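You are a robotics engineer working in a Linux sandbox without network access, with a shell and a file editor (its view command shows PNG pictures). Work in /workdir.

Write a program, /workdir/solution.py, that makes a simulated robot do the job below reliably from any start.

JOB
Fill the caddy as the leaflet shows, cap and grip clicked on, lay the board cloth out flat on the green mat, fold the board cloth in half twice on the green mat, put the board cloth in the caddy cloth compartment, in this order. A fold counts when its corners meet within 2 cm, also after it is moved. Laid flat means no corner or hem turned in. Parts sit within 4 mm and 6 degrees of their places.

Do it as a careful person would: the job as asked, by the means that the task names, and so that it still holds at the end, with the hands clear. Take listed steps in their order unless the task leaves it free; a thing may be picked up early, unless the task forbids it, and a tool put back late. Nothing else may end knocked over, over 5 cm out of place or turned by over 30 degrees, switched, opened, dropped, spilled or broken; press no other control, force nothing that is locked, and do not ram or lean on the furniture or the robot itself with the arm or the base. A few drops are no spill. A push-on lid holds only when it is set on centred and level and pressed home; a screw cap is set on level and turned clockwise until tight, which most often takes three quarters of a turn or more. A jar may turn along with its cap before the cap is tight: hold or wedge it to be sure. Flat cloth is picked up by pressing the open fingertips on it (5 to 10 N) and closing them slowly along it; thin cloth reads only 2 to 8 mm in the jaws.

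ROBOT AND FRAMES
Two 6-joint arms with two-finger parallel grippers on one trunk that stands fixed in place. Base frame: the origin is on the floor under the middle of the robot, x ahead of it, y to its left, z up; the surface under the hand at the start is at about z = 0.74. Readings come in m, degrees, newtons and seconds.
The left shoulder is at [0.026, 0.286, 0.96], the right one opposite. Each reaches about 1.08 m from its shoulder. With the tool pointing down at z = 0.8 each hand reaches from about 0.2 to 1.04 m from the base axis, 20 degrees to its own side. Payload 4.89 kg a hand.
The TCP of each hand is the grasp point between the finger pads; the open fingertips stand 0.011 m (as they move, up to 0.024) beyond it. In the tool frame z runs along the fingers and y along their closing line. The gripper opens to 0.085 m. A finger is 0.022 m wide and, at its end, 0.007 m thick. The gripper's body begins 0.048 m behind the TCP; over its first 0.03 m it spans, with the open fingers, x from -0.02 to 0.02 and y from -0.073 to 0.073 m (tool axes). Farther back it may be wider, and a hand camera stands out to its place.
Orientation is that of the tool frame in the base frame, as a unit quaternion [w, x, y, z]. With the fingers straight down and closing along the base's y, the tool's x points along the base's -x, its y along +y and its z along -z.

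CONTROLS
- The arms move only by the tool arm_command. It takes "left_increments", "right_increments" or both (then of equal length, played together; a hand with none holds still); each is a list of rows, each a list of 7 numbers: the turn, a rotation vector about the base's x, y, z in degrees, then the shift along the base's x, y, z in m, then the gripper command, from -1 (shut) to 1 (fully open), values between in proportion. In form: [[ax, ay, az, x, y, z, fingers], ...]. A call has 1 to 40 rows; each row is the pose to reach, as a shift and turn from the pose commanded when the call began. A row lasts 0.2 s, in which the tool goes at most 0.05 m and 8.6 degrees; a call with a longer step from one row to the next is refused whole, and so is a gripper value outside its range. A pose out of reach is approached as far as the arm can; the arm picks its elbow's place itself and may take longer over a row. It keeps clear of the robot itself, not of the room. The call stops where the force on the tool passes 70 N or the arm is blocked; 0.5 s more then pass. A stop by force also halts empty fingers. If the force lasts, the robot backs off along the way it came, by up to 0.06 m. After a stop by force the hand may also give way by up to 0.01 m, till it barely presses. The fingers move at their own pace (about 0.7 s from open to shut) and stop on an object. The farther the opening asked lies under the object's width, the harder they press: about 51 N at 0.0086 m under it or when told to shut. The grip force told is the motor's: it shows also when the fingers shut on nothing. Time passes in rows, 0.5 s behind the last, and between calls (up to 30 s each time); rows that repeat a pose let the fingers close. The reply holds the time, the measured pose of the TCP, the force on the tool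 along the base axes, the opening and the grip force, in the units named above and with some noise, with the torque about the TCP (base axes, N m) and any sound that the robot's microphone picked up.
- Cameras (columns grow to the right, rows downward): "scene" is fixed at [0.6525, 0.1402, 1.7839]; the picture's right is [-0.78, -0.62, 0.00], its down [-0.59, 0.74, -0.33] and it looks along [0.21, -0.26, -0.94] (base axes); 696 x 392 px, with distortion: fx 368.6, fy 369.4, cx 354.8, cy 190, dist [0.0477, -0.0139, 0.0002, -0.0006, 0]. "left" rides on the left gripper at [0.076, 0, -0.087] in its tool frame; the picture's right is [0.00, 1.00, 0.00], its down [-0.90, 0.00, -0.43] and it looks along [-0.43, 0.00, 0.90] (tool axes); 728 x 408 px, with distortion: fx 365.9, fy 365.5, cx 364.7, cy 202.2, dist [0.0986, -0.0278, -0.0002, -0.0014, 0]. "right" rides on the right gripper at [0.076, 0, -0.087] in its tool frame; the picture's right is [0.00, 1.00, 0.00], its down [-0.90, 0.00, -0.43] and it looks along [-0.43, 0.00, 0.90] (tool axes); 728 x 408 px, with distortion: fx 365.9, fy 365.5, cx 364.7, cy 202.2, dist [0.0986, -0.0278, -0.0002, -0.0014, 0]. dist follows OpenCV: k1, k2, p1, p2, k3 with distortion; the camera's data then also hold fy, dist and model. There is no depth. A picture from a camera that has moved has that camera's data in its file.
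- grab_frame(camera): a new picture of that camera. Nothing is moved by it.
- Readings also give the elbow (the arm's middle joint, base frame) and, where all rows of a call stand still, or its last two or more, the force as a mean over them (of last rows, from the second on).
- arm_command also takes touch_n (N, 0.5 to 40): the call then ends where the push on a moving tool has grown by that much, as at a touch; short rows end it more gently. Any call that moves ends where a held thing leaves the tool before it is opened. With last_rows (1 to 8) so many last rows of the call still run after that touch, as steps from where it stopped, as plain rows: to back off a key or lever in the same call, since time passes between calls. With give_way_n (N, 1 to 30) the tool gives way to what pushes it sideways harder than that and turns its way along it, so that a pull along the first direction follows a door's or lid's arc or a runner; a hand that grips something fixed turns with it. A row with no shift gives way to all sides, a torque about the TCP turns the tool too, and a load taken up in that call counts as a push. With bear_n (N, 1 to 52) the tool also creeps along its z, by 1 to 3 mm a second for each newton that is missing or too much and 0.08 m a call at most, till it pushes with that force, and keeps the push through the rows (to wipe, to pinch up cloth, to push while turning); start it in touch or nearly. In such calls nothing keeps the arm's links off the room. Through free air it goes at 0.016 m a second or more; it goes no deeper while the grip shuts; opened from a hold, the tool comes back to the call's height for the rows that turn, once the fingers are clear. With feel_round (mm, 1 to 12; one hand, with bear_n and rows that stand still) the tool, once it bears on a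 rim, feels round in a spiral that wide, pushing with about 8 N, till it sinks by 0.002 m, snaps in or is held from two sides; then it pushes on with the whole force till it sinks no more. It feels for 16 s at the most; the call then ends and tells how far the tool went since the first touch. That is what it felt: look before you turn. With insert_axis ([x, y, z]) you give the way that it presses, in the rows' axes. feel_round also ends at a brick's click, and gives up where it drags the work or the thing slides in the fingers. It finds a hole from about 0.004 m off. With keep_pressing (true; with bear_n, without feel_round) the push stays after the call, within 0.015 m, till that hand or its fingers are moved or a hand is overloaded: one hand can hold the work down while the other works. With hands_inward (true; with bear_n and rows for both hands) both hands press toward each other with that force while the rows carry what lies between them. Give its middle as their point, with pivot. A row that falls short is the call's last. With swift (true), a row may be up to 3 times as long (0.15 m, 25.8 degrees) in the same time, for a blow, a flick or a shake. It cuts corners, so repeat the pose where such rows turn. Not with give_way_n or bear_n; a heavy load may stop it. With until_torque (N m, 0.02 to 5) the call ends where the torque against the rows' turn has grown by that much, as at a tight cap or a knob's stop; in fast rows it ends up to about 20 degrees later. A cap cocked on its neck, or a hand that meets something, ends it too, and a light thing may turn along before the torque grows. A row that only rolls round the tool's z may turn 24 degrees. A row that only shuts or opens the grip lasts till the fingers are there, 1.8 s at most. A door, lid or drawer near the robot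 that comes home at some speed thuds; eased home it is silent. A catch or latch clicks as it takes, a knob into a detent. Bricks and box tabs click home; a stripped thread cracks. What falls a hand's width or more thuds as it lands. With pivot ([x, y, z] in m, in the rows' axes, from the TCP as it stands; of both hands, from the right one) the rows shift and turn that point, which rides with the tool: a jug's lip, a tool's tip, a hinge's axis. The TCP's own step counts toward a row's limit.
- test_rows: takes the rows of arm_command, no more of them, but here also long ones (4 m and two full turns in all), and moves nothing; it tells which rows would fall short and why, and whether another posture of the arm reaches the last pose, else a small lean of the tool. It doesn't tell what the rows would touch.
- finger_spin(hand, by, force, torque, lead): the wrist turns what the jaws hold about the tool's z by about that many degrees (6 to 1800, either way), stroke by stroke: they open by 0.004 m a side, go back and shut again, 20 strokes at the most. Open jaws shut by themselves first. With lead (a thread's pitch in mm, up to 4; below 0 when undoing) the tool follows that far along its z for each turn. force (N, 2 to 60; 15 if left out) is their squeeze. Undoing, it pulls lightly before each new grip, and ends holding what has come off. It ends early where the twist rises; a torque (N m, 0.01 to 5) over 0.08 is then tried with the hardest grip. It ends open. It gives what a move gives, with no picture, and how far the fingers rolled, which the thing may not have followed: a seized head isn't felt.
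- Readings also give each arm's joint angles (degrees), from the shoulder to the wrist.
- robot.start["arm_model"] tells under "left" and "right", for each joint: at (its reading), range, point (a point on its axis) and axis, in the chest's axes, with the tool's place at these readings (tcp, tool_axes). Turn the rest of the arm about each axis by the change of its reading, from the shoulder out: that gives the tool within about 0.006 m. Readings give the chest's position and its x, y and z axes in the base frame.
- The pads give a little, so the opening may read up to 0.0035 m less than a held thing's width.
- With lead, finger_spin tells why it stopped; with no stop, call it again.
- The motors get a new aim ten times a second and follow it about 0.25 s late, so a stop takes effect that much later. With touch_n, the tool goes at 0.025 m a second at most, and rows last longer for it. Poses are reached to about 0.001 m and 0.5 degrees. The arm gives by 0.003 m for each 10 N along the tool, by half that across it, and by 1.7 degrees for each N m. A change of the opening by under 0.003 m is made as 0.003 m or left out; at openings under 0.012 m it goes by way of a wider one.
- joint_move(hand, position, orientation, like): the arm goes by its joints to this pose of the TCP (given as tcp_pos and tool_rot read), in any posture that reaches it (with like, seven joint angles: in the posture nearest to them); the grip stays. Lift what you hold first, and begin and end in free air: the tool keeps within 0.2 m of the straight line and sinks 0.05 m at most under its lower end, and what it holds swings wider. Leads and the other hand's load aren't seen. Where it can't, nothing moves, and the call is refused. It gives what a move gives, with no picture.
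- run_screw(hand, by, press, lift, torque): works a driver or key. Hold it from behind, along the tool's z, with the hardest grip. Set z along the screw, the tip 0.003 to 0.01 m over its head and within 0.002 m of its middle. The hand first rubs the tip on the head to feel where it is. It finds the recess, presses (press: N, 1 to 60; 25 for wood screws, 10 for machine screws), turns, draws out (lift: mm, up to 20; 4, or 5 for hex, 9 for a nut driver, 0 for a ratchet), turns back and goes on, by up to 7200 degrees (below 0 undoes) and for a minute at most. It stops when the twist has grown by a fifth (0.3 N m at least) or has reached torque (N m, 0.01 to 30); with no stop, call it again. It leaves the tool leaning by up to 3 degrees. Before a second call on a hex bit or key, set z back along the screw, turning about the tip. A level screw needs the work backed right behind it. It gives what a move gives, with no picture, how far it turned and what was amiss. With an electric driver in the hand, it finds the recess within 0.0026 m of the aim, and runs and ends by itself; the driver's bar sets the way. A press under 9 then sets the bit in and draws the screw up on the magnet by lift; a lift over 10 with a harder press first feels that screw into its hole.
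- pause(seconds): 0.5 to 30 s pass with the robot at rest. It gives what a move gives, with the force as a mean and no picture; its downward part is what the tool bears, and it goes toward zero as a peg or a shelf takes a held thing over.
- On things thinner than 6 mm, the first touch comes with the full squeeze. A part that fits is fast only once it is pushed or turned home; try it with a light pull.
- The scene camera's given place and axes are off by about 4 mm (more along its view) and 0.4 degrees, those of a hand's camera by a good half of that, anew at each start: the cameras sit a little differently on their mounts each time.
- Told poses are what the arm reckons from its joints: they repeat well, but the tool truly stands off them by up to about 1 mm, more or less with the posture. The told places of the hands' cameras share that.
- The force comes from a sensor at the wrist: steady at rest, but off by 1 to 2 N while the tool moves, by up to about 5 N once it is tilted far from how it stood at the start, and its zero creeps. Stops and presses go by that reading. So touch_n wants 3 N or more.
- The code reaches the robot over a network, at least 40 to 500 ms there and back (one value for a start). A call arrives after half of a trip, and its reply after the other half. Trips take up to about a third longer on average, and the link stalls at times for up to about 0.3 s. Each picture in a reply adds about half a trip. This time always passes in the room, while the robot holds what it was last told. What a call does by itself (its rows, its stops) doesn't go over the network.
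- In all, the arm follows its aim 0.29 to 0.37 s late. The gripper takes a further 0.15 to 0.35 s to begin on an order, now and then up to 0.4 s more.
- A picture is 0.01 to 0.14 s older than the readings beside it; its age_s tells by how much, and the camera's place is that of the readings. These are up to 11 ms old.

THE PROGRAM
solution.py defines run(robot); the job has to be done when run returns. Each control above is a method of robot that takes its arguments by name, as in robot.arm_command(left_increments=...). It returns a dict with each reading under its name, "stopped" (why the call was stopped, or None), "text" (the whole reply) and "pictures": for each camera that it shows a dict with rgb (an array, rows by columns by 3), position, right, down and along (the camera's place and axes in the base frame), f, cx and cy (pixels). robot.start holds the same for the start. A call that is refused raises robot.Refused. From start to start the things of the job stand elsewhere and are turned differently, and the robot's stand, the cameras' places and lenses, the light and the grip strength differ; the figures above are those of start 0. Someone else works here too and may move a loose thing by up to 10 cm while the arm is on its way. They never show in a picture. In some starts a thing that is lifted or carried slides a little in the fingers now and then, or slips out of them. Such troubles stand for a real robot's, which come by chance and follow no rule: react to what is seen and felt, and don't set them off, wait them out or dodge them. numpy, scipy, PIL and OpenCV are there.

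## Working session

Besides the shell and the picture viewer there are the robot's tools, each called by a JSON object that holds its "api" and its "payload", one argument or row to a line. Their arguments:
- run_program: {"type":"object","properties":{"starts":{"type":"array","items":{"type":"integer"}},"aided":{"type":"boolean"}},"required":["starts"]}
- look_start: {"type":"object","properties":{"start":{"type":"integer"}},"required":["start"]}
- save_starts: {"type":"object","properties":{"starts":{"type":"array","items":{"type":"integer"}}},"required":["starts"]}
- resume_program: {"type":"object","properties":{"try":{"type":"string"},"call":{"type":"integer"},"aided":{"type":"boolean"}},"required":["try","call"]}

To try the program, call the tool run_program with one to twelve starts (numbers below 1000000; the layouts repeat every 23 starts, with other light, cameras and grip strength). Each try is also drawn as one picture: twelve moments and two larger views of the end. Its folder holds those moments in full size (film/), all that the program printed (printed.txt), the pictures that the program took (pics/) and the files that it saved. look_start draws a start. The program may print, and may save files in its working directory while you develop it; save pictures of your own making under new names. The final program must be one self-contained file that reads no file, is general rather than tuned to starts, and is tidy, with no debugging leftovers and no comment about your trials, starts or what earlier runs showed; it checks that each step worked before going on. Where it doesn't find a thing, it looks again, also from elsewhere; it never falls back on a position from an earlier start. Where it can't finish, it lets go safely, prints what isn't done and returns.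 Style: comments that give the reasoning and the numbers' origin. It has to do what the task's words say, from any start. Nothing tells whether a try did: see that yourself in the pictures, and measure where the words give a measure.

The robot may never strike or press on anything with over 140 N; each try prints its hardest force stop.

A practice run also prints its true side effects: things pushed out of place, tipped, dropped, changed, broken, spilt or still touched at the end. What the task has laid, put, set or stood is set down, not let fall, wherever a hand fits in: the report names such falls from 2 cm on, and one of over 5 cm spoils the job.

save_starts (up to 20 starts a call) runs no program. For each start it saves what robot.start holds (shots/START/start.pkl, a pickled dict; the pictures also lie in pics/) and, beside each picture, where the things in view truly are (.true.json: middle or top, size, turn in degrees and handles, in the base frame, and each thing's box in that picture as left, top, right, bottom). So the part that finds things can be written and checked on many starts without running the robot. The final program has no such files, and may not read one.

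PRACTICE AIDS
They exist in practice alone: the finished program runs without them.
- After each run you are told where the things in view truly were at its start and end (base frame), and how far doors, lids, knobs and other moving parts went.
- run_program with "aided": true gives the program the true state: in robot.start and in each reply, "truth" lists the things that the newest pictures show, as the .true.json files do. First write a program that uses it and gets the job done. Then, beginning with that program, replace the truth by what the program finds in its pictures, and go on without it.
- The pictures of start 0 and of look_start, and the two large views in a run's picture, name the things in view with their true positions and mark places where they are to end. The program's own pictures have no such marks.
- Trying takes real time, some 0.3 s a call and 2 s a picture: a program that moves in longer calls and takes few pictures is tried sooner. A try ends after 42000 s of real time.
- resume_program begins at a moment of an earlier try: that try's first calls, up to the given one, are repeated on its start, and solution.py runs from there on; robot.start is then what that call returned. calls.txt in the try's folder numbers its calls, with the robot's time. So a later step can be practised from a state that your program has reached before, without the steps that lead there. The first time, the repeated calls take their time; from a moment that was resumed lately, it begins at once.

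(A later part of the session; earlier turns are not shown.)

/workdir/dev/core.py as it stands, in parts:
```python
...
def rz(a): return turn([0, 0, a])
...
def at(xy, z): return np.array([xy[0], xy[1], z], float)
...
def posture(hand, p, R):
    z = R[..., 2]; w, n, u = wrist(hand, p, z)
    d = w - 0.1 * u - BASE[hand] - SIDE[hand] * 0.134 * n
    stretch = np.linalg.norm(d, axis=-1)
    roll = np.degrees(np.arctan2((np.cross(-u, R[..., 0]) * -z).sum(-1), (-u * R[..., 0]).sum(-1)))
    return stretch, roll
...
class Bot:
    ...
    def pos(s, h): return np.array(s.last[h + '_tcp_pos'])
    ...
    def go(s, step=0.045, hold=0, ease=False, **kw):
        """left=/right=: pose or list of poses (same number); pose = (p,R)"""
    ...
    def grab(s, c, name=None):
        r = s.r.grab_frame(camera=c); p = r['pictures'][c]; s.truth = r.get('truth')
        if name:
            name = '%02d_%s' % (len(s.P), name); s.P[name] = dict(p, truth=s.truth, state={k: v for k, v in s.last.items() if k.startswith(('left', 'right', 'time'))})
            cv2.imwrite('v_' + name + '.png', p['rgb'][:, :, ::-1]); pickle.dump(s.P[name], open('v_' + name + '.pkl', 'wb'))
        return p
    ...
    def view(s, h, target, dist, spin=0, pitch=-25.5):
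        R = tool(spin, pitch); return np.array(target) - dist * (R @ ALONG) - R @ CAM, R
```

```bash
cd /workdir; for f in e8 e9 e15 e16 e18 e23; do echo "#### $f"; cat dev/$f.py; done; cat dev/tile.py
```

```text
#### e8
def first_lay(b,y0):
    L,Rr='left','right'
    b.go(**{h:(b.pos(h)+[0,0,0.06],None) for h in BASE},step=0.03)
    w=np.linalg.norm(tipof(b,L)-tipof(b,Rr))
    b.go(**{h:([0.66,y0-SIDE[h]*min(w,0.17)/2,1.08],tool(SIDE[h]*60,10)) for h in BASE},step=0.035)
    w=stretch(b)
    pose=lambda h,x,z,s,lean: tips([x,y0-SIDE[h]*w/2,z],tool(SIDE[h]*s,lean))
    b.go(**{h:[pose(h,0.66,1.0,60,10),pose(h,0.68,0.96,60,10),pose(h,0.80,0.82,50,15),pose(h,0.88,0.77,45,20),pose(h,0.95,0.752,45,30)] for h in BASE},step=0.025,hold=1)
    b.grip(left=0.05,right=0.05,n=3)
    b.go(**{h:(b.pos(h)+[-0.03,0,0.12],None) for h in BASE})
def hem_lay(b,T,y0,gap,inset):
    L,Rr='left','right'
    C=T.C[:,:2]; i=np.argsort(C[:,0])[:2]; i=i[np.argsort(-C[i,1])]
    pts={};Rs={}
    for h,j in zip((L,Rr),i):
        k=min(T.corners,key=lambda k:np.linalg.norm(k['p']-C[j]))
        hem,side=(k['v'],k['u']) if h==L else (k['u'],k['v'])
        n=np.array([-hem[1],hem[0]]); n*=np.sign(n@side)
        q=k['p']+hem*0.018+n*(inset+gap/2)
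        a=bearing(hem); print(h,'corner',k['p'],C[j],round(k['angle']),'hem',a.round())
        pts[h]=(q,a); Rs[h]=tool(a,15)
    pinch(b,pts,gap=gap,Rs=Rs)
    b.go(**{h:(b.pos(h)+[0,0,0.06],None) for h in BASE},step=0.03)
    w=np.linalg.norm(tipof(b,L)-tipof(b,Rr))
    pose=lambda h,x,z,lean,tilt=0: tips([x,y0-SIDE[h]*w/2,z],turn([0,-tilt,0])@tool(SIDE[h]*90,lean))
    b.go(**{h:pose(h,0.76,1.06,15) for h in BASE},step=0.035)
    w=stretch(b); cloth(b,'scene','hang')
    b.go(**{h:[pose(h,0.985,1.05,15,45)] for h in BASE},step=0.03,hold=3,ease=True)
    b.go(**{h:[pose(h,0.975,0.98,15,45),pose(h,0.86,0.83,15,25),pose(h,0.75,0.765,15,10),pose(h,0.70,0.75,15,0)] for h in BASE},step=0.025,hold=1)
    cloth(b,'scene','low')
    for h in BASE:
        b.go(**{h:(b.pos(h)-[0,0,0.015],None)},touch_n=3)
        b.grip(**{h:gap},n=3,bear_n=3,insert_axis=[0,0,-1])
    b.go(**{h:(b.pos(h)+[0,0,0.12],None) for h in BASE})
def run(robot):
    b=Bot(robot)
    y0=b.thing('green mat')['top'][1]
    c=np.array(b.thing('board cloth')['centre'])
    shove_caddy(b,y0)
    b.go(right=PARK['right'])
    T=look_cloth(b,'left',c,'heap',0.36)
    heap_pick(b,T); first_lay(b,y0)
    b.go(right=PARK['right'])
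    T=look_cloth(b,'left',[0.80,y0],'laid')
    hem_lay(b,T,y0,0.04,0.008)
    b.go(right=PARK['right'])
    T=look_cloth(b,'left',[0.80,y0],'laid2')
#### e9
def run(robot):
    b=Bot(robot); y0=0.008
    w=0.259
    pose=lambda h,x,z,lean,tilt=0: tips([x,y0-SIDE[h]*w/2,z],turn([0,-tilt,0])@tool(SIDE[h]*90,lean))
    b.go(**{h:[pose(h,0.995,1.05,15,45)] for h in BASE},step=0.03,hold=3,ease=True)
    b.go(**{h:[pose(h,0.99,0.98,15,45),pose(h,0.88,0.84,15,20),pose(h,0.78,0.79,15,-15),pose(h,0.732,0.77,10,-30),pose(h,0.732,0.756,5,-30),pose(h,0.736,0.748,0,0)] for h in BASE},step=0.025,hold=1)
    b.go(**{h:pose(h,0.736,0.7425,0,0) for h in BASE},hold=2); print(b.force('left'),b.force('right'),tipof(b,'left'),tipof(b,'right'))
    n=6
    b.send({h:[(b.pos(h)+[-0.035*min(k,n)/n,0,-0.002-0.003*(min(k,n)/n)**2],b.rot(h)) for k in range(1,n+3)] for h in BASE},{h:[0.045*min(k,n)/n for k in range(1,n+3)] for h in BASE})
    print(b.force('left'),b.force('right'),b.opening('left'))
    cloth(b,'right','open')
    b.go(**{h:(b.pos(h)+[0.0,0,0.12],None) for h in BASE})
    c,C=cloth(b)
    mid={'left':(C[1]+C[2])[:2]/2+[0,-0.02],'right':(C[0]+C[3])[:2]/2+[0,0.02]}
    b.go(right=PARK['right'])
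    T=look_cloth(b,'left',[0.80,y0],'flat')
    b.go(left=([0.8,0.14,0.9],tool(-90)),right=([0.8,-0.14,0.9],tool(90)))
    pinch2(b,mid,{h:tool(SIDE[h]*90,10) for h in BASE})
    w=np.linalg.norm(tipof(b,'left')-tipof(b,'right')); yc=(tipof(b,'left')+tipof(b,'right'))[1]/2
    pose=lambda h,x,z,tilt=0: tips([x,yc-SIDE[h]*w/2,z],turn([0,-tilt,0])@tool(SIDE[h]*90,10))
    b.go(**{h:pose(h,0.87,0.90) for h in BASE},step=0.02,hold=2)
    cloth(b,'right','hang')
    b.go(**{h:[pose(h,0.87,0.885,10),pose(h,0.80,0.825,20),pose(h,0.73,0.77,40),pose(h,0.70,0.753,45)] for h in BASE},step=0.02,hold=1)
    b.grip(left=0.025,right=0.025,n=2)
    b.go(**{h:[(b.pos(h)-0.04*b.rot(h)[:,2],None),(b.pos(h)+[-0.03,0,0.12],None)] for h in BASE})
    b.go(right=PARK['right'])
    T=look_cloth(b,'left',[0.80,y0],'fold1'); print(T.C.tolist())
#### e15
def edge(R,gap,xy,z):
    s=np.sign(-R[2,0]) if abs(R[2,0])>0.02 else 0
    return (at(xy,z)-tip(gap)*R[:,2]-s*0.011*R[:,0],R)
def spread(C): return round(max(np.linalg.norm(a-b) for a in C for b in C),3)
def fold2(b):
    L,Rr='left','right'; G=0.045
    RL=tool(180,-10); RR=tool(0,22)
    b.go(left=([0.8,0.1,0.9],tool(-120,0))); b.go(left=([0.83,0.02,0.85],RL))
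    c,C=cloth(b); y=C[:,1].mean(); xh=C[:2,0].mean(); b.gap[L]=b.gap[Rr]=G; xc=xh-0.143
    b.go(left=[edge(RL,G,[xh-0.010,y],0.79),edge(RL,G,[xh-0.010,y],0.752)],right=[([0.6,-0.2,0.9],RR),edge(RR,G,[xh-0.20,y],0.78)])
    b.go(left=edge(RL,G,[xh-0.010,y],0.735),touch_n=3)
    b.go(left=(b.pos(L)+[-0.011,0,-0.0005],None),step=0.003)
    b.go(left=[(b.pos(L)+[0,0,0.012],None),edge(RL,G,[xh-0.006,y],0.755)],hold=1)
    b.go(left=edge(RL,G,[xh-0.006,y],0.735),touch_n=4)
    b.go(right=edge(RR,G,[xc,y],0.76)); b.go(right=edge(RR,G,[xc,y],0.735),touch_n=4)
    b.grip(left=0,right=0,n=5,hold=2,bear_n=8,insert_axis=[0,0,-1]); print(b.opening(L),b.opening(Rr))
    cloth(b,Rr,'pinched')
    T0={h:tipof(b,h) for h in BASE}; R0={h:b.rot(h) for h in BASE}; m=(T0[L]+T0[Rr])/2
    def pose(h,x,y,z,spin,tilt=0):
        M=turn([0,-tilt,0])@rz(spin); return tips(np.array([x,y,z])+M@(T0[h]-m),M@R0[h])
    b.go(**{h:pose(h,m[0],m[1],0.90,0) for h in BASE},step=0.02,hold=2); cloth(b,L,'hang')
    b.go(**{h:[pose(h,m[0]+(0.88-m[0])*t,m[1],0.90,90*t,15*t) for t in np.linspace(0,1,7)[1:]] for h in BASE},hold=2); cloth(b,'scene')
    b.go(**{h:[pose(h,x,m[1],z,90,t) for x,z,t in [(0.90,0.87,20),(0.885,0.86,20),(0.84,0.853,20),(0.79,0.82,30),(0.745,0.775,40),(0.715,0.757,45)]] for h in BASE},step=0.015,hold=1)
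    c,C=cloth(b); print('spread',spread(C))
    b.grip(left=0.025,right=0.025,n=2)
    b.go(**{h:[(b.pos(h)-0.04*(turn([0,-45,0])@-UP),None),(b.pos(h)+[-0.03,0,0.12],None)] for h in BASE})
def carry(b,T):
    h='right'; P=T.P; y=(P[:,1].max()+P[:,1].min())/2; x=P[abs(P[:,1]-y)<0.015,0].min(); print('spine',x,y)
    b.go(left=PARK['left'])
    R=tool(90)
    edge_pinch(b,{h:np.array([x,y])},[1,0],{h:R},take=0.026,gap=0.036,tilt=8); cloth(b,h,'spine')
    R=b.rot(h); t=tipof(b,h)
    pose=lambda x,y,z,tilt=0: tips([x,y,z],turn([0,-tilt,0])@R)
    b.go(right=[pose(t[0]+0.02,y,0.80),pose(t[0]+0.06,y,0.87),pose(t[0]+0.08,y,0.93)],step=0.02,hold=2); c,C=cloth(b,h,'hang'); print(spread(C))
    cx,cy=b.thing('caddy cloth compartment')['top'][:2]
    b.go(right=[pose(cx+0.085,cy,0.93,10)],step=0.03,hold=2,ease=True)
    b.go(right=[pose(cx+x,cy,z,t) for x,z,t in [(0.075,0.868,10),(0.04,0.855,10),(0.0,0.82,15),(-0.04,0.775,15),(-0.055,0.757,10)]],step=0.015,hold=1)
    c,C=cloth(b); print(spread(C))
    b.grip(right=0.03,n=2)
    b.go(right=(b.pos(h)+[0,0,0.12],None))
    T=look_cloth(b,h,[cx,cy],'stowed',0.3); print(T.C.tolist(),'spread',spread(T.C))
def run(robot):
    b=Bot(robot); fold2(b)
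    b.go(right=PARK['right'])
    T=look_cloth(b,'left',[0.78,0.01],'fold2',0.3); print(T.C.tolist(),'spread',spread(T.C))
    carry(b,T)
#### e16
def spread(C): return round(max(np.linalg.norm(a-b) for a in C for b in C),3)
def run(robot):
    b=Bot(robot); L,Rr='left','right'
    T=look_cloth(b,'left',[0.78,0.01],'fold2',0.3)
    b.gap[Rr]=0.03; b.go(right=[([0.728,-0.304,0.9],tool(90)),([0.728,-0.304,0.777],tool(90))]); b.grip(right=0,hold=1)
    b.go(right=([0.603,-0.29,0.777],tool(89)),step=0.02); b.grip(right=0.03); b.go(right=([0.65,-0.2,0.9],tool(90)))
    P=T.P; y1,y0=P[:,1].max(),P[:,1].min(); ys={L:y1-0.020,Rr:y0+0.016}
    pts={h:np.array([P[abs(P[:,1]-y)<0.008,0].min(),y]) for h,y in ys.items()}; print(pts)
    b.go(left=([0.7,0.12,0.9],tool(-90,12)))
    edge_pinch(b,pts,[1,0],{h:tool(SIDE[h]*90,12) for h in BASE},take=0.028,gap=0.036,tilt=8); cloth(b,L,'spine')
    T0={h:tipof(b,h) for h in BASE}; R0={h:b.rot(h) for h in BASE}; m=(T0[L]+T0[Rr])/2; y=m[1]
    def pose(h,x,y,z,tilt=0):
        M=turn([0,-tilt,0]); return tips(np.array([x,y,z])+M@(T0[h]-m),M@R0[h])
    b.go(**{h:[pose(h,m[0]+0.01,y,0.80),pose(h,m[0]+0.04,y,0.87),pose(h,m[0]+0.05,y,0.92,10)] for h in BASE},step=0.02,hold=2); c,C=cloth(b,L,'hang'); print(spread(C))
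    cx,cy=b.thing('caddy cloth compartment')['top'][:2]
    b.go(**{h:[pose(h,cx+0.075,cy,0.92,15)] for h in BASE},step=0.03,hold=2,ease=True); cloth(b,Rr,'over')
    b.go(**{h:[pose(h,cx+x,cy,z,t) for x,z,t in [(0.07,0.865,15),(0.035,0.855,15),(-0.005,0.82,15),(-0.045,0.775,15),(-0.06,0.757,10)]] for h in BASE},step=0.015,hold=1)
    c,C=cloth(b); print(spread(C))
    b.grip(right=0.025,left=0.025,n=2)
    b.go(**{h:(b.pos(h)+[0,0,0.12],None) for h in BASE}); b.go(left=PARK[L])
    T=look_cloth(b,Rr,[cx,cy],'stowed',0.3); print(T.C.tolist(),'spread',spread(T.C))
#### e18
def edge(R,gap,xy,z):
    s=np.sign(-R[2,0]) if abs(R[2,0])>0.02 else 0
    return (at(xy,z)-tip(gap)*R[:,2]-s*0.011*R[:,0],R)
def spread(C): return round(max(np.linalg.norm(a-b) for a in C for b in C),3)
def fold2(b):
    L,Rr='left','right'; G=0.042
    RL=tool(180,-9); RR=tool(0,28)
    b.go(left=([0.8,0.1,0.9],tool(-120,0))); b.go(left=([0.83,0.02,0.85],RL))
    c,C=cloth(b); y=C[:,1].mean(); xh=C[:2,0].mean(); b.gap[L]=b.gap[Rr]=G; xc=xh-0.143
    b.go(left=[edge(RL,G,[xh-0.010,y],0.79),edge(RL,G,[xh-0.010,y],0.752)],right=[([0.6,-0.2,0.9],RR),edge(RR,G,[xh-0.20,y],0.78)])
    b.go(left=edge(RL,G,[xh-0.010,y],0.735),touch_n=3)
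    b.go(left=(b.pos(L)+[-0.009,0,-0.0005],None),step=0.003)
    b.go(left=[(b.pos(L)+[0,0,0.012],None),edge(RL,G,[xh-0.005,y],0.755)],hold=1)
    b.go(left=edge(RL,G,[xh-0.005,y],0.735),touch_n=4)
    b.go(right=edge(RR,G,[xc,y],0.76)); b.go(right=edge(RR,G,[xc,y],0.735),touch_n=4)
    b.grip(left=0,right=0,n=5,hold=2,bear_n=8,insert_axis=[0,0,-1]); print(b.opening(L),b.opening(Rr))
    b.go(**{h:(b.pos(h)+[0,0,0.008],None) for h in BASE},step=0.01); cloth(b,L,'pinched')
    b.grip(left=0.036,n=2); RL=tool(180,0)
    b.go(left=tips([xh-0.016,y,0.753],RL,0.0),step=0.01); b.grab(L,'regrip')
    b.grip(left=0,n=3,hold=2); print(b.opening(L),b.opening(Rr)); cloth(b)
    T0={h:tipof(b,h) for h in BASE}; R0={h:b.rot(h) for h in BASE}; m=(T0[L]+T0[Rr])/2
    def pose(h,x,y,z,spin,tilt=0):
        M=turn([0,-tilt,0])@rz(spin); return tips(np.array([x,y,z])+M@(T0[h]-m),M@R0[h])
    b.go(**{h:pose(h,m[0],m[1],0.90,0) for h in BASE},step=0.02,hold=2)
    b.go(**{h:[pose(h,m[0]+(0.86-m[0])*t,m[1],0.90,90*t,15*t) for t in np.linspace(0,1,7)[1:]] for h in BASE},hold=2); cloth(b,'scene')
    b.go(**{h:[pose(h,x-0.025,m[1],z,90,t) for x,z,t in [(0.90,0.875,20),(0.885,0.865,20),(0.84,0.858,20),(0.79,0.825,30),(0.745,0.778,40),(0.715,0.759,45)]] for h in BASE},step=0.015,hold=1)
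    b.grip(left=0.025,right=0.025,n=2)
    b.go(**{h:[(b.pos(h)-0.04*(turn([0,-45,0])@-UP),None),(b.pos(h)+[-0.03,0,0.12],None)] for h in BASE})
def carry(b):
    L,Rr='left','right'
    T=look_cloth(b,'left',[0.76,0.01],'fold2',0.3); print(T.C.tolist(),'spread',spread(T.C))
    P=T.P; y1,y0=P[:,1].max(),P[:,1].min(); ys={L:y1-0.020,Rr:y0+0.016}
    pts={h:np.array([P[abs(P[:,1]-y)<0.008,0].min(),y]) for h,y in ys.items()}
    b.go(left=([0.7,0.12,0.9],tool(-90,12)))
    edge_pinch(b,pts,[1,0],{h:tool(SIDE[h]*90,12) for h in BASE},take=0.018,gap=0.028,tilt=4,n=6); cloth(b,L,'spine')
    T0={h:tipof(b,h) for h in BASE}; R0={h:tool(SIDE[h]*90,12) for h in BASE}; m=(T0[L]+T0[Rr])/2; y=m[1]
    def pose(h,x,y,z,tilt=0):
        M=turn([0,-tilt,0]); return tips(np.array([x,y,z])+M@(T0[h]-m),M@R0[h])
    b.go(**{h:[pose(h,m[0]-0.01,y,0.752,10),pose(h,0.572,y,0.749,45)] for h in BASE},step=0.015); cloth(b)
    b.grip(left=0.06,right=0.06,n=3); b.go(**{h:pose(h,0.585,y,0.752,40) for h in BASE},step=0.01); cloth(b,L,'over')
    b.grip(left=0,right=0,n=5,hold=2); print(b.opening(L),b.opening(Rr),b.force(L),b.force(Rr)); cloth(b,L,'faces')
    b.go(**{h:[pose(h,0.60,y,0.80,30),pose(h,0.64,y,0.87,15),pose(h,0.68,y,0.92,10)] for h in BASE},step=0.02,hold=2); c,C=cloth(b)
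    cx,cy=b.thing('caddy cloth compartment')['top'][:2]
    b.go(**{h:[pose(h,cx+0.075,cy,0.92,15)] for h in BASE},step=0.03,hold=2,ease=True)
    b.go(**{h:[pose(h,cx+x,cy,z,t) for x,z,t in [(0.07,0.86,15),(0.04,0.85,15),(0.005,0.82,20),(-0.03,0.78,30),(-0.043,0.763,32)]] for h in BASE},step=0.015,hold=1)
    print(b.force(L),b.force(Rr))
    b.grip(right=0.02,left=0.02,n=2)
    b.go(**{h:(b.pos(h)+[-0.05,0,0.09],None) for h in BASE}); b.go(left=PARK[L])
    T=look_cloth(b,Rr,[cx,cy],'stowed',0.3); print(T.C.tolist(),'spread',spread(T.C))
def run(robot):
    b=Bot(robot); L,Rr='left','right'
    fold2(b); b.go(right=PARK['right']); carry(b)
#### e23
def spread(C): return round(max(np.linalg.norm(a-b) for a in C for b in C),3)
def scoop(b,pts,R0,take,G):
    tilt={h:np.degrees(0.0034/(G+0.007)) for h in pts}
    def pose(h,g,z):
        M=turn([0,-tilt[h],0]); return tips(at(pts[h]+[take,0],z)-g/2*M[:,0],M@R0[h],g)
    for h in pts: b.gap[h]=G
    b.go(**{h:[pose(h,G,0.80),pose(h,G,0.758)] for h in pts},hold=3)
    z0={h:(b.force(h),np.array(b.last[h+'_wrist_torque'])) for h in pts}
    for h in pts:
        b.go(**{h:pose(h,G,0.738)},touch_n=4)
        for k in range(5):
            z=b.pos(h)[2]-pose(h,G,0)[0][2]
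            b.go(**{h:pose(h,G,z)},hold=3,bear_n=8,insert_axis=[0,0,-1])
            F=b.force(h)-z0[h][0]; T=np.array(b.last[h+'_wrist_torque'])-z0[h][1]
            d=-(T[1]+tip(G)*F[0])/F[2]; print(h,round(tilt[h],2),round(z,4),F,T,round(d,3))
            if -0.008<d<0.02: break
            tilt[h]+=0.6*np.sign(d)
    n=8; gs=[G*(1-min(k,n)/n) for k in range(1,n+3)]; z={h:b.pos(h)[2]-pose(h,G,0)[0][2] for h in pts}
    b.send({h:[(at(pose(h,g,0)[0],b.pos(h)[2]),pose(h,g,0)[1]) for g in gs] for h in pts},{h:gs for h in pts},bear_n=8,insert_axis=[0,0,-1])
    print('scooped',[(h,tipof(b,h).round(4).tolist(),b.opening(h)) for h in pts])
def run(robot):
    b=Bot(robot); L,Rr='left','right'
    T=look_cloth(b,'left',[0.76,0.01],'fold2',0.3)
    P=T.P; y1,y0=P[:,1].max(),P[:,1].min(); ys={L:y1-0.020,Rr:y0+0.015}
    pts={h:np.array([P[abs(P[:,1]-y)<0.008,0].min(),y]) for h,y in ys.items()}
    b.go(left=([0.7,0.12,0.9],tool(-90,12))); R0={L:tool(-90,4),Rr:tool(90,5)}
    scoop(b,pts,R0,0.045,0.05); cloth(b,L,'held'); b.grab(Rr,'held')
    T0={h:tipof(b,h) for h in BASE}; m=(T0[L]+T0[Rr])/2; y=m[1]
    def pose(h,x,y,z,tilt=0):
        M=turn([0,-tilt,0]); return tips(np.array([x,y,z])+M@(T0[h]-m),M@R0[h])
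    b.go(**{h:[pose(h,m[0]+0.01,y,0.80),pose(h,m[0]+0.03,y,0.90)] for h in BASE},step=0.02,hold=2); c,C=cloth(b,L,'hang')
    cx,cy=b.thing('caddy cloth compartment')['top'][:2]
    b.go(**{h:[pose(h,cx+0.075,cy,0.90,25)] for h in BASE},step=0.03,hold=2,ease=True)
    b.go(**{h:[pose(h,cx+x,cy,z,t) for x,z,t in [(0.075,0.86,25),(0.04,0.842,25),(0.01,0.815,20),(-0.02,0.77,10),(-0.03,0.752,3),(-0.045,0.7495,3)]] for h in BASE},step=0.012,hold=1)
    cloth(b,L,'down'); print(b.force(L),b.force(Rr))
    n=5
    b.send({h:[(b.pos(h)+[-0.02*k/n,0,-0.002*k/n],b.rot(h)) for k in range(1,n+1)] for h in BASE},{h:[0.04*k/n for k in range(1,n+1)] for h in BASE})
    cloth(b,L,'open')
    b.go(**{h:(b.pos(h)+[0,0,0.09],None) for h in BASE}); b.go(left=PARK[L])
    T=look_cloth(b,Rr,[cx,cy],'stowed',0.3); print(T.C.tolist(),'spread',spread(T.C))
import sys, cv2, numpy as np, os
# tile.py out cols scale files...
out,cols,sc=sys.argv[1],int(sys.argv[2]),float(sys.argv[3])
ims=[]
for f in sys.argv[4:]:
    im=cv2.imread(f)
    if sc!=1: im=cv2.resize(im,None,fx=sc,fy=sc,interpolation=cv2.INTER_AREA if sc<1 else cv2.INTER_CUBIC)
    cv2.putText(im,os.path.basename(f)[:-4],(3,14),0,0.5,(0,0,255),1); ims.append(im)
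H=max(i.shape[0] for i in ims); W=max(i.shape[1] for i in ims)
ims=[cv2.copyMakeBorder(i,0,H-i.shape[0],0,W-i.shape[1],0) for i in ims]
while len(ims)%cols: ims.append(np.zeros_like(ims[0]))
cv2.imwrite(out,np.vstack([np.hstack(ims[j:j+cols]) for j in range(0,len(ims),cols)]))
```

```bash
cd /workdir; cat shots/9/pics/*scene.true.json | python3 -c "
import json,sys
d=json.load(sys.stdin)
for t in (d if isinstance(d,list) else d.get('things',d)): print(t)
"; ls shots/9 shots/9/pics runs/032_start9
```

```text
{'name': 'kit caddy', 'centre': [0.881, -0.304, 0.758], 'size': [0.21, 0.312, 0.036], 'yaw': -89.0, 'tilt': 0, 'foot_top_z': [0.74, 0.776], 'box': [345, 130, 436, 250]}
{'name': 'kit pen', 'centre': [0.945, -0.528, 0.812], 'size': [0.016, 0.016, 0.134], 'yaw': -90.0, 'tilt': 0, 'foot_top_z': [0.745, 0.879], 'box': [462, 142, 477, 162]}
{'name': 'kit pen', 'centre': [0.945, -0.436, 0.812], 'size': [0.016, 0.016, 0.134], 'yaw': -90.0, 'tilt': 0, 'foot_top_z': [0.745, 0.879], 'box': [430, 145, 442, 165]}
{'name': 'kit pen', 'centre': [0.945, -0.574, 0.812], 'size': [0.016, 0.016, 0.134], 'yaw': -90.0, 'tilt': 0, 'foot_top_z': [0.745, 0.879], 'box': [479, 140, 494, 160]}
{'name': 'kit pen', 'centre': [0.945, -0.482, 0.812], 'size': [0.016, 0.016, 0.134], 'yaw': -90.0, 'tilt': 0, 'foot_top_z': [0.745, 0.879], 'box': [446, 144, 460, 164]}
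{'name': 'cleaner bottle', 'centre': [0.956, -0.623, 0.798], 'size': [0.04, 0.04, 0.116], 'yaw': 35.0, 'tilt': 0, 'foot_top_z': [0.74, 0.856], 'box': [489, 138, 510, 162]}
{'name': 'eraser pad', 'centre': [0.653, -0.49, 0.751], 'size': [0.109, 0.047, 0.023], 'yaw': -156.0, 'tilt': 0, 'foot_top_z': [0.74, 0.763], 'box': [449, 242, 486, 286]}
{'name': 'spray cap', 'centre': [1.027, -0.49, 0.755], 'size': [0.025, 0.025, 0.03], 'yaw': 69.0, 'tilt': 0, 'foot_top_z': [0.74, 0.77], 'box': [442, 129, 452, 141]}
{'name': 'eraser grip', 'centre': [0.789, -0.506, 0.751], 'size': [0.109, 0.047, 0.022], 'yaw': -138.0, 'tilt': 0, 'foot_top_z': [0.74, 0.762], 'box': [444, 195, 487, 234]}
{'name': 'board cloth', 'centre': [0.882, 0.263, 0.758], 'corners': [[0.927, 0.386, 0.745], [0.765, 0.24, 0.768], [0.921, 0.161, 0.743], [1.0, 0.27, 0.777]], 'top_z': 0.798, 'own_corners': [[0.772, 0.229, 0.742], [0.879, 0.228, 0.741], [0.927, 0.386, 0.745], [0.921, 0.161, 0.743]], 'lies_open': 0.3, 'box': [141, 166, 223, 250]}
{'name': 'green mat', 'top': [0.835, 0.008, 0.742], 'size': [0.334, 0.366], 'yaw': -90.0}
{'name': 'caddy cloth compartment', 'top': [0.829, -0.305, 0.744], 'size': [0.2, 0.198], 'yaw': -89.0}
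runs/032_start9:
calls.txt
film
film.png
pics
printed.txt
solution.py
t_00_fold2.png
t_04_stowed.png
v_00_fold2.pkl
v_00_fold2.png
v_01_spine.pkl
v_01_spine.png
v_02_hang.pkl
v_02_hang.png
v_03_over.pkl
v_03_over.png
v_04_stowed.pkl
v_04_stowed.png

shots/9:
pics
start.pkl

shots/9/pics:
000_left.json
000_left.png
000_left.true.json
000_right.json
000_right.png
000_right.true.json
000_scene.json
000_scene.png
000_scene.true.json
```

```bash
cd /workdir; python3 dev/tile.py dev/a.png 2 1 runs/032_start9/v_03_over.png runs/032_start9/v_04_stowed.png shots/9/pics/000_right.png shots/9/pics/000_scene.png
```

```text
(no output)
```

View /workdir/dev/a.png

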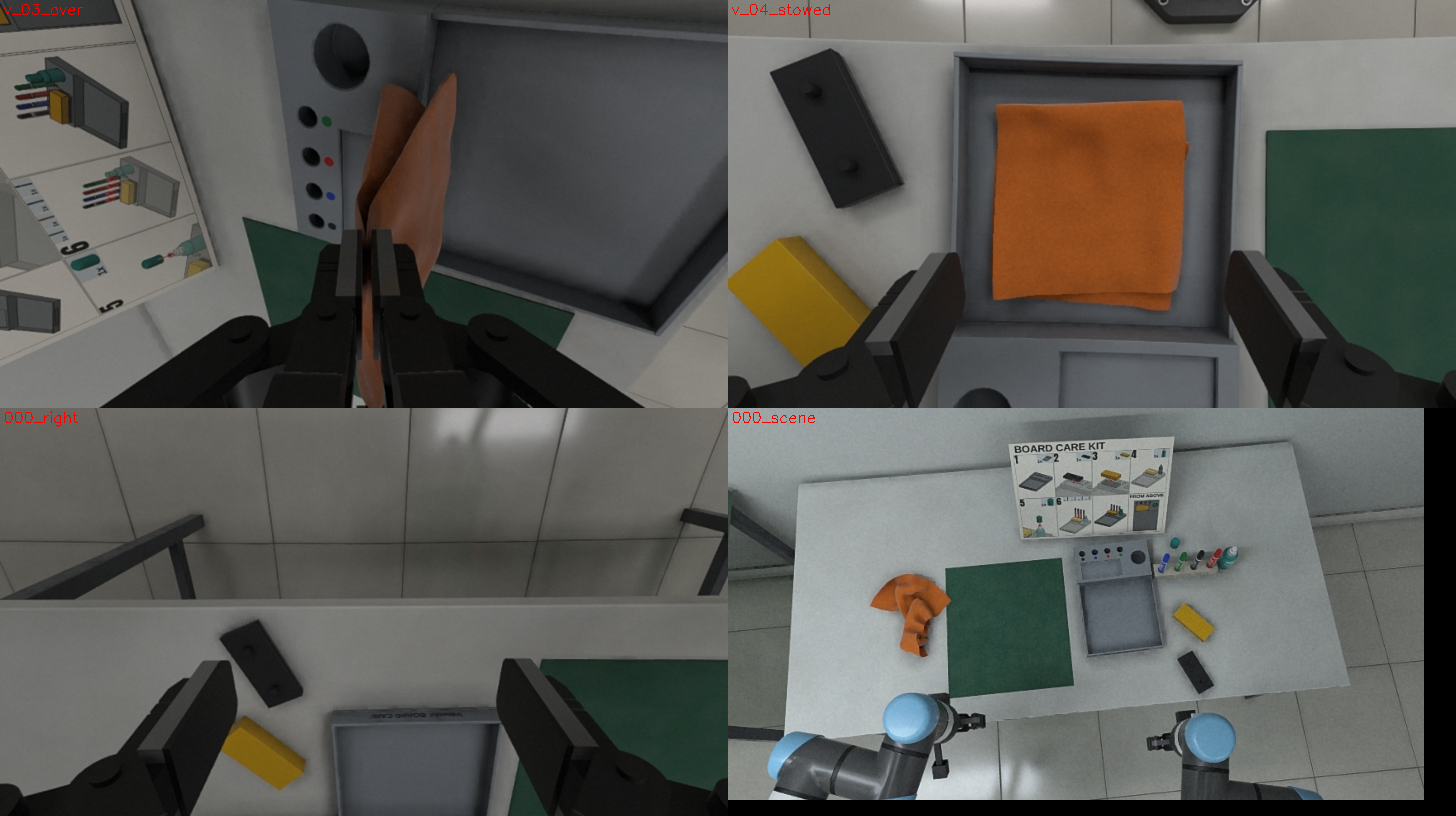

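View /workdir/start0/pics/000_scene.png

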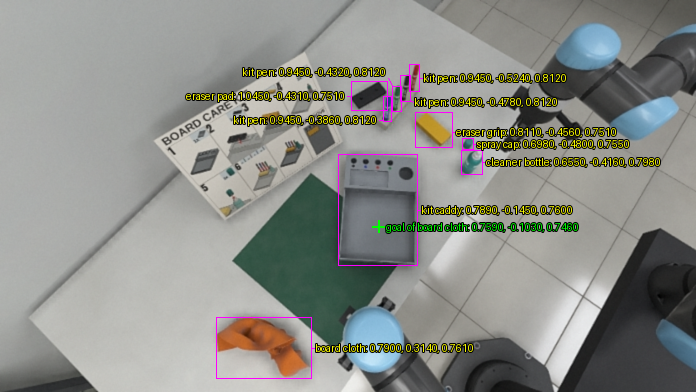

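```bash
cd /workdir; cat > dev/lay.py <<'E'
import json,numpy as np,cv2,glob
def truth(s):
    out=[];seen=set()
    for c in ('scene','right','left'):
        d=json.load(open(f'/workdir/shots/{s}/pics/000_{c}.true.json'))
        for t in (d if isinstance(d,list) else d.get('things',d)):
            k=(t['name'],tuple(t.get('centre',t.get('top'))))
            if k not in seen: seen.add(k); out.append(t)
    return out
if __name__=='__main__':
    S=330; ims=[]
    for s in range(23):
        T=truth(s); im=np.full((260,360,3),235,np.uint8)
        px=lambda p:(int((0.42-p[1])*S*0.95),int((1.33-p[0])*S*0.95))
        for r in (0.92,1.03):
            for by in (-0.42,0.42): cv2.circle(im,px((0.06,by)),int(r*S*0.95),(200,200,255) if by<0 else (255,200,200),1)
        cv2.line(im,px((0.585,1)),px((0.585,-1)),(0,0,0),1)
        col={'green mat':(90,150,70),'kit caddy':(140,140,140),'eraser pad':(0,0,0),'eraser grip':(0,200,240),'cleaner bottle':(160,150,0),'spray cap':(255,100,0),'kit pen':(0,0,255),'caddy cloth compartment':(190,190,190)}
        for n in ('green mat','kit caddy','caddy cloth compartment','eraser pad','eraser grip','cleaner bottle','spray cap','kit pen'):
            for t in T:
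                if t['name']!=n: continue
                c=np.array(t.get('centre',t.get('top'))[:2]); a=np.radians(t['yaw']); M=np.array([[np.cos(a),-np.sin(a)],[np.sin(a),np.cos(a)]]); h=np.array(t['size'][:2])/2
                if n in('cleaner bottle','spray cap','kit pen'): cv2.circle(im,px(c),int(h[0]*S),col[n],-1)
                else: cv2.fillPoly(im,[np.array([px(c+M@(h*q)) for q in [(1,1),(1,-1),(-1,-1),(-1,1)]])],col[n])
        for t in T:
            if t['name']=='board cloth': cv2.fillPoly(im,[np.array([px(q) for q in t['corners']])],(30,120,240))
        cv2.putText(im,str(s),(5,20),0,0.7,(0,0,0),2); cv2.rectangle(im,(0,0),(359,259),(0,0,0),1); ims.append(im)
        g=lambda n:[t for t in T if t['name']==n]
        print(s,*[(n[-4:],g(n)[0].get('centre',g(n)[0].get('top'))[:2],g(n)[0]['yaw']) if g(n) else None for n in ('green mat','kit caddy','eraser pad','eraser grip')],*[g(n)[0]['centre'][:2] if g(n) else None for n in ('cleaner bottle','spray cap')])
    ims+= [ims[0]*0]*2
    cv2.imwrite('/workdir/dev/a.png',np.vstack([np.hstack(ims[j:j+5]) for j in range(0,25,5)]))
E
python3 dev/lay.py
```

```text
0 (' mat', [0.835, 0.058], -90.0) ('addy', [0.789, -0.145], -145.0) (' pad', [1.045, -0.431], 72.0) ('grip', [0.811, -0.456], -10.0) [0.655, -0.416] [0.698, -0.48]
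1 (' mat', [0.835, 0.108], -90.0) ('addy', [0.814, -0.057], -106.0) (' pad', [0.701, -0.431], -91.0) ('grip', [1.088, -0.351], 43.0) [0.83, -0.413] [0.903, -0.46]
2 (' mat', [0.835, 0.108], -90.0) ('addy', [0.76, -0.118], -177.0) (' pad', [0.825, -0.399], -119.0) ('grip', [0.737, -0.581], 166.0) [0.968, -0.253] [1.024, -0.455]
3 (' mat', [0.835, 0.208], -90.0) ('addy', [0.765, -0.004], -161.0) (' pad', [0.697, -0.271], -45.0) ('grip', [0.875, -0.49], -152.0) [0.837, -0.258] [1.033, -0.386]
4 (' mat', [0.835, 0.108], -90.0) ('addy', [0.798, -0.118], -111.0) (' pad', [0.85, -0.508], -65.0) ('grip', [0.757, -0.37], -161.0) [0.866, -0.329] [1.013, -0.329]
5 (' mat', [0.835, 0.008], -90.0) ('addy', [0.852, -0.216], 103.0) (' pad', [0.814, -0.468], 1.0) ('grip', [0.866, -0.66], -68.0) [0.652, -0.519] [0.998, -0.539]
6 (' mat', [0.835, 0.108], -90.0) ('addy', [0.814, -0.053], -120.0) (' pad', [1.009, -0.597], -135.0) ('grip', [0.786, -0.541], -32.0) [1.032, -0.283] [0.739, -0.352]
7 (' mat', [0.835, 0.108], -90.0) ('addy', [0.852, -0.168], 89.0) (' pad', [0.667, -0.383], -44.0) ('grip', [0.817, -0.414], -89.0) [0.76, -0.556] [0.872, -0.501]
8 (' mat', [0.835, 0.058], -90.0) ('addy', [0.857, -0.108], -107.0) (' pad', [0.755, -0.52], 29.0) ('grip', [0.825, -0.339], -177.0) [1.132, -0.404] [1.059, -0.447]
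9 (' mat', [0.835, 0.008], -90.0) ('addy', [0.881, -0.304], -89.0) (' pad', [0.653, -0.49], -156.0) ('grip', [0.789, -0.506], -138.0) [0.956, -0.623] [1.027, -0.49]
10 (' mat', [0.835, 0.108], -90.0) ('addy', [0.822, -0.1], -106.0) (' pad', [0.779, -0.343], 131.0) ('grip', [0.724, -0.5], -1.0) [1.066, -0.397] [0.922, -0.547]
11 (' mat', [0.835, 0.108], -90.0) ('addy', [0.781, -0.127], 167.0) (' pad', [0.756, -0.466], 89.0) ('grip', [1.066, -0.376], -135.0) [0.87, -0.523] [0.966, -0.162]
12 (' mat', [0.835, 0.058], -90.0) ('addy', [0.853, -0.157], 156.0) (' pad', [0.718, -0.5], -18.0) ('grip', [0.686, -0.398], -14.0) [1.102, -0.404] [0.838, -0.606]
13 (' mat', [0.835, 0.108], -90.0) ('addy', [0.765, -0.077], -157.0) (' pad', [0.7, -0.323], -18.0) ('grip', [0.837, -0.413], 146.0) [0.974, -0.558] [0.797, -0.525]
14 (' mat', [0.835, 0.108], -90.0) ('addy', [0.879, -0.101], 162.0) (' pad', [0.641, -0.366], 87.0) ('grip', [0.819, -0.423], 100.0) [0.699, -0.504] [1.026, -0.375]
15 (' mat', [0.835, 0.108], -90.0) ('addy', [0.804, -0.075], -117.0) (' pad', [0.724, -0.311], 73.0) ('grip', [0.875, -0.367], 83.0) [1.066, -0.413] [0.892, -0.27]
16 (' mat', [0.835, 0.108], -90.0) ('addy', [0.861, -0.049], -146.0) (' pad', [0.708, -0.369], -89.0) ('grip', [0.734, -0.497], -98.0) [1.096, -0.428] [1.03, -0.331]
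17 (' mat', [0.835, 0.058], -90.0) ('addy', [0.802, -0.192], -113.0) (' pad', [0.636, -0.46], 87.0) ('grip', [0.78, -0.587], 138.0) [0.94, -0.602] [0.831, -0.431]
18 (' mat', [0.835, 0.108], -90.0) ('addy', [0.794, -0.119], -112.0) (' pad', [0.74, -0.369], 91.0) ('grip', [0.854, -0.412], -12.0) [1.045, -0.321] [1.022, -0.413]
19 (' mat', [0.835, 0.108], -90.0) ('addy', [0.745, -0.111], -170.0) (' pad', [1.04, -0.467], -120.0) ('grip', [0.77, -0.488], 153.0) [0.865, -0.376] [0.687, -0.394]
20 (' mat', [0.835, 0.108], -90.0) ('addy', [0.876, -0.032], -152.0) (' pad', [0.681, -0.345], 91.0) ('grip', [0.797, -0.384], 154.0) [1.022, -0.536] [0.875, -0.475]
21 (' mat', [0.835, 0.058], -90.0) ('addy', [0.804, -0.158], -97.0) (' pad', [0.782, -0.405], 174.0) ('grip', [0.836, -0.644], -23.0) [1.039, -0.176] [0.745, -0.338]
22 (' mat', [0.835, 0.108], -90.0) ('addy', [0.828, -0.1], -70.0) (' pad', [0.645, -0.319], 151.0) ('grip', [0.831, -0.327], -60.0) [0.842, -0.543] [0.68, -0.435]
```

View /workdir/dev/a.png

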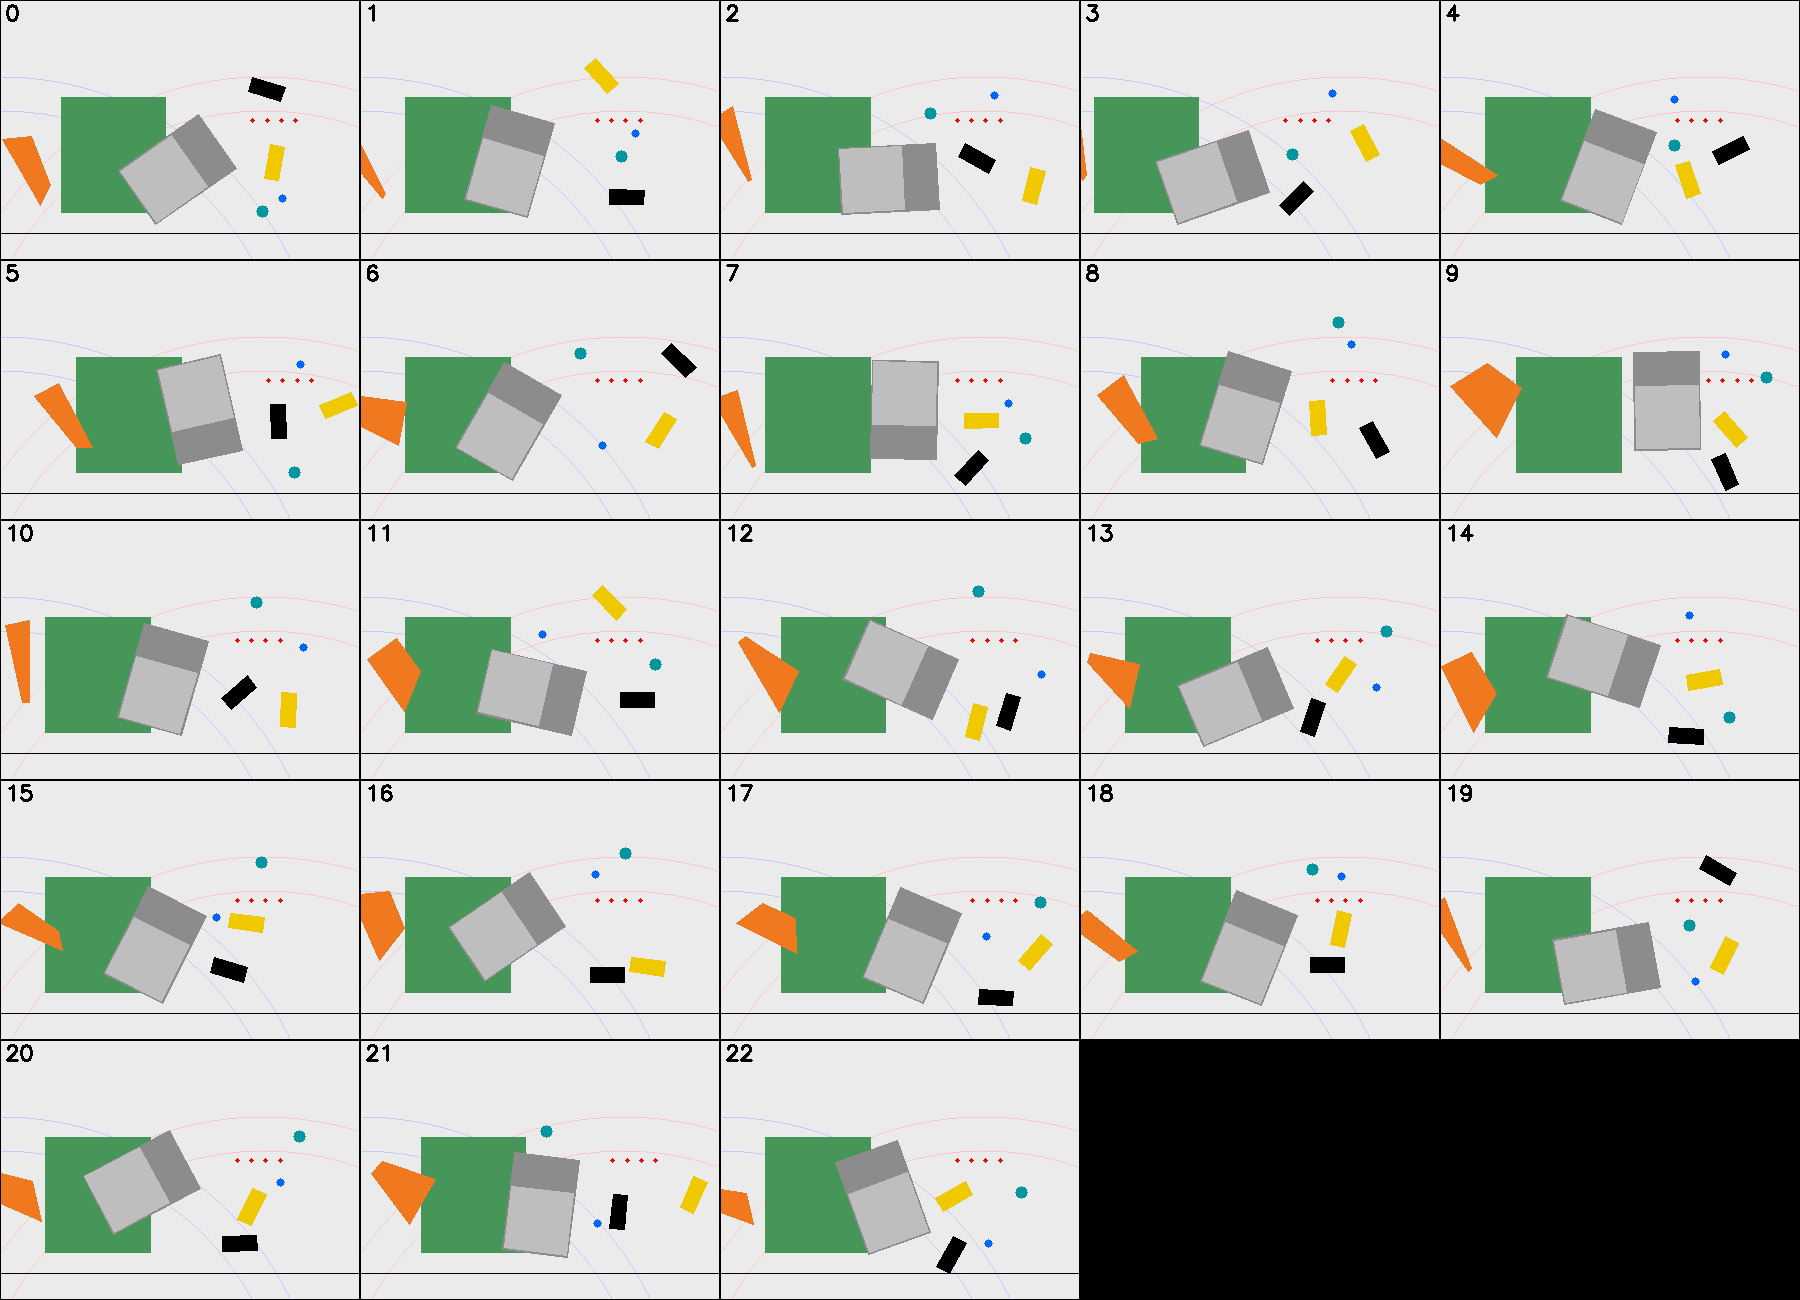

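```bash
cd /workdir; cat > dev/k1.py <<'E'
def run(robot):
    b=Bot(robot); h='right'
    g=lambda n:np.array(b0[n]['centre'])
    b0={t['name']:t for t in b.truth}
    c=g('kit caddy'); a=b0['kit caddy']['yaw']; blk=at((c+rz(a)@[0,0.1,0])[:2],0.776)
    def look(t,name,d,sp,pi):
        p,R=b.view(h,t,d,sp,pi); print(name,posture(h,p,R),p)
        b.go(right=[(at(b.pos(h),1.0),None),(at(p,1.0),R),(p,R)],hold=1); b.grab(h,name)
    look(blk,'blk',0.22,a+90,-25)
    look(blk,'blk2',0.22,a+90,20)
    look(blk,'blk3',0.22,a,-25)
    look(g('eraser pad'),'pad',0.2,0,-25)
    look(g('eraser pad'),'pad2',0.2,0,25)
    look(g('spray cap'),'cap',0.2,0,-25)
    look(g('spray cap'),'cap2',0.2,0,25)
    look(g('eraser grip'),'grip',0.2,0,25)
    look(g('cleaner bottle')+[0,0,0.03],'bottle',0.25,0,35)
    look([0.945,-0.43,0.83],'pens',0.27,0,35)
    look([1.15,0.0,0.85],'leaf',0.3,30,30)
    print(b.truth)
E
cat dev/core.py dev/k1.py > solution.py
```

```text
(no output)
```

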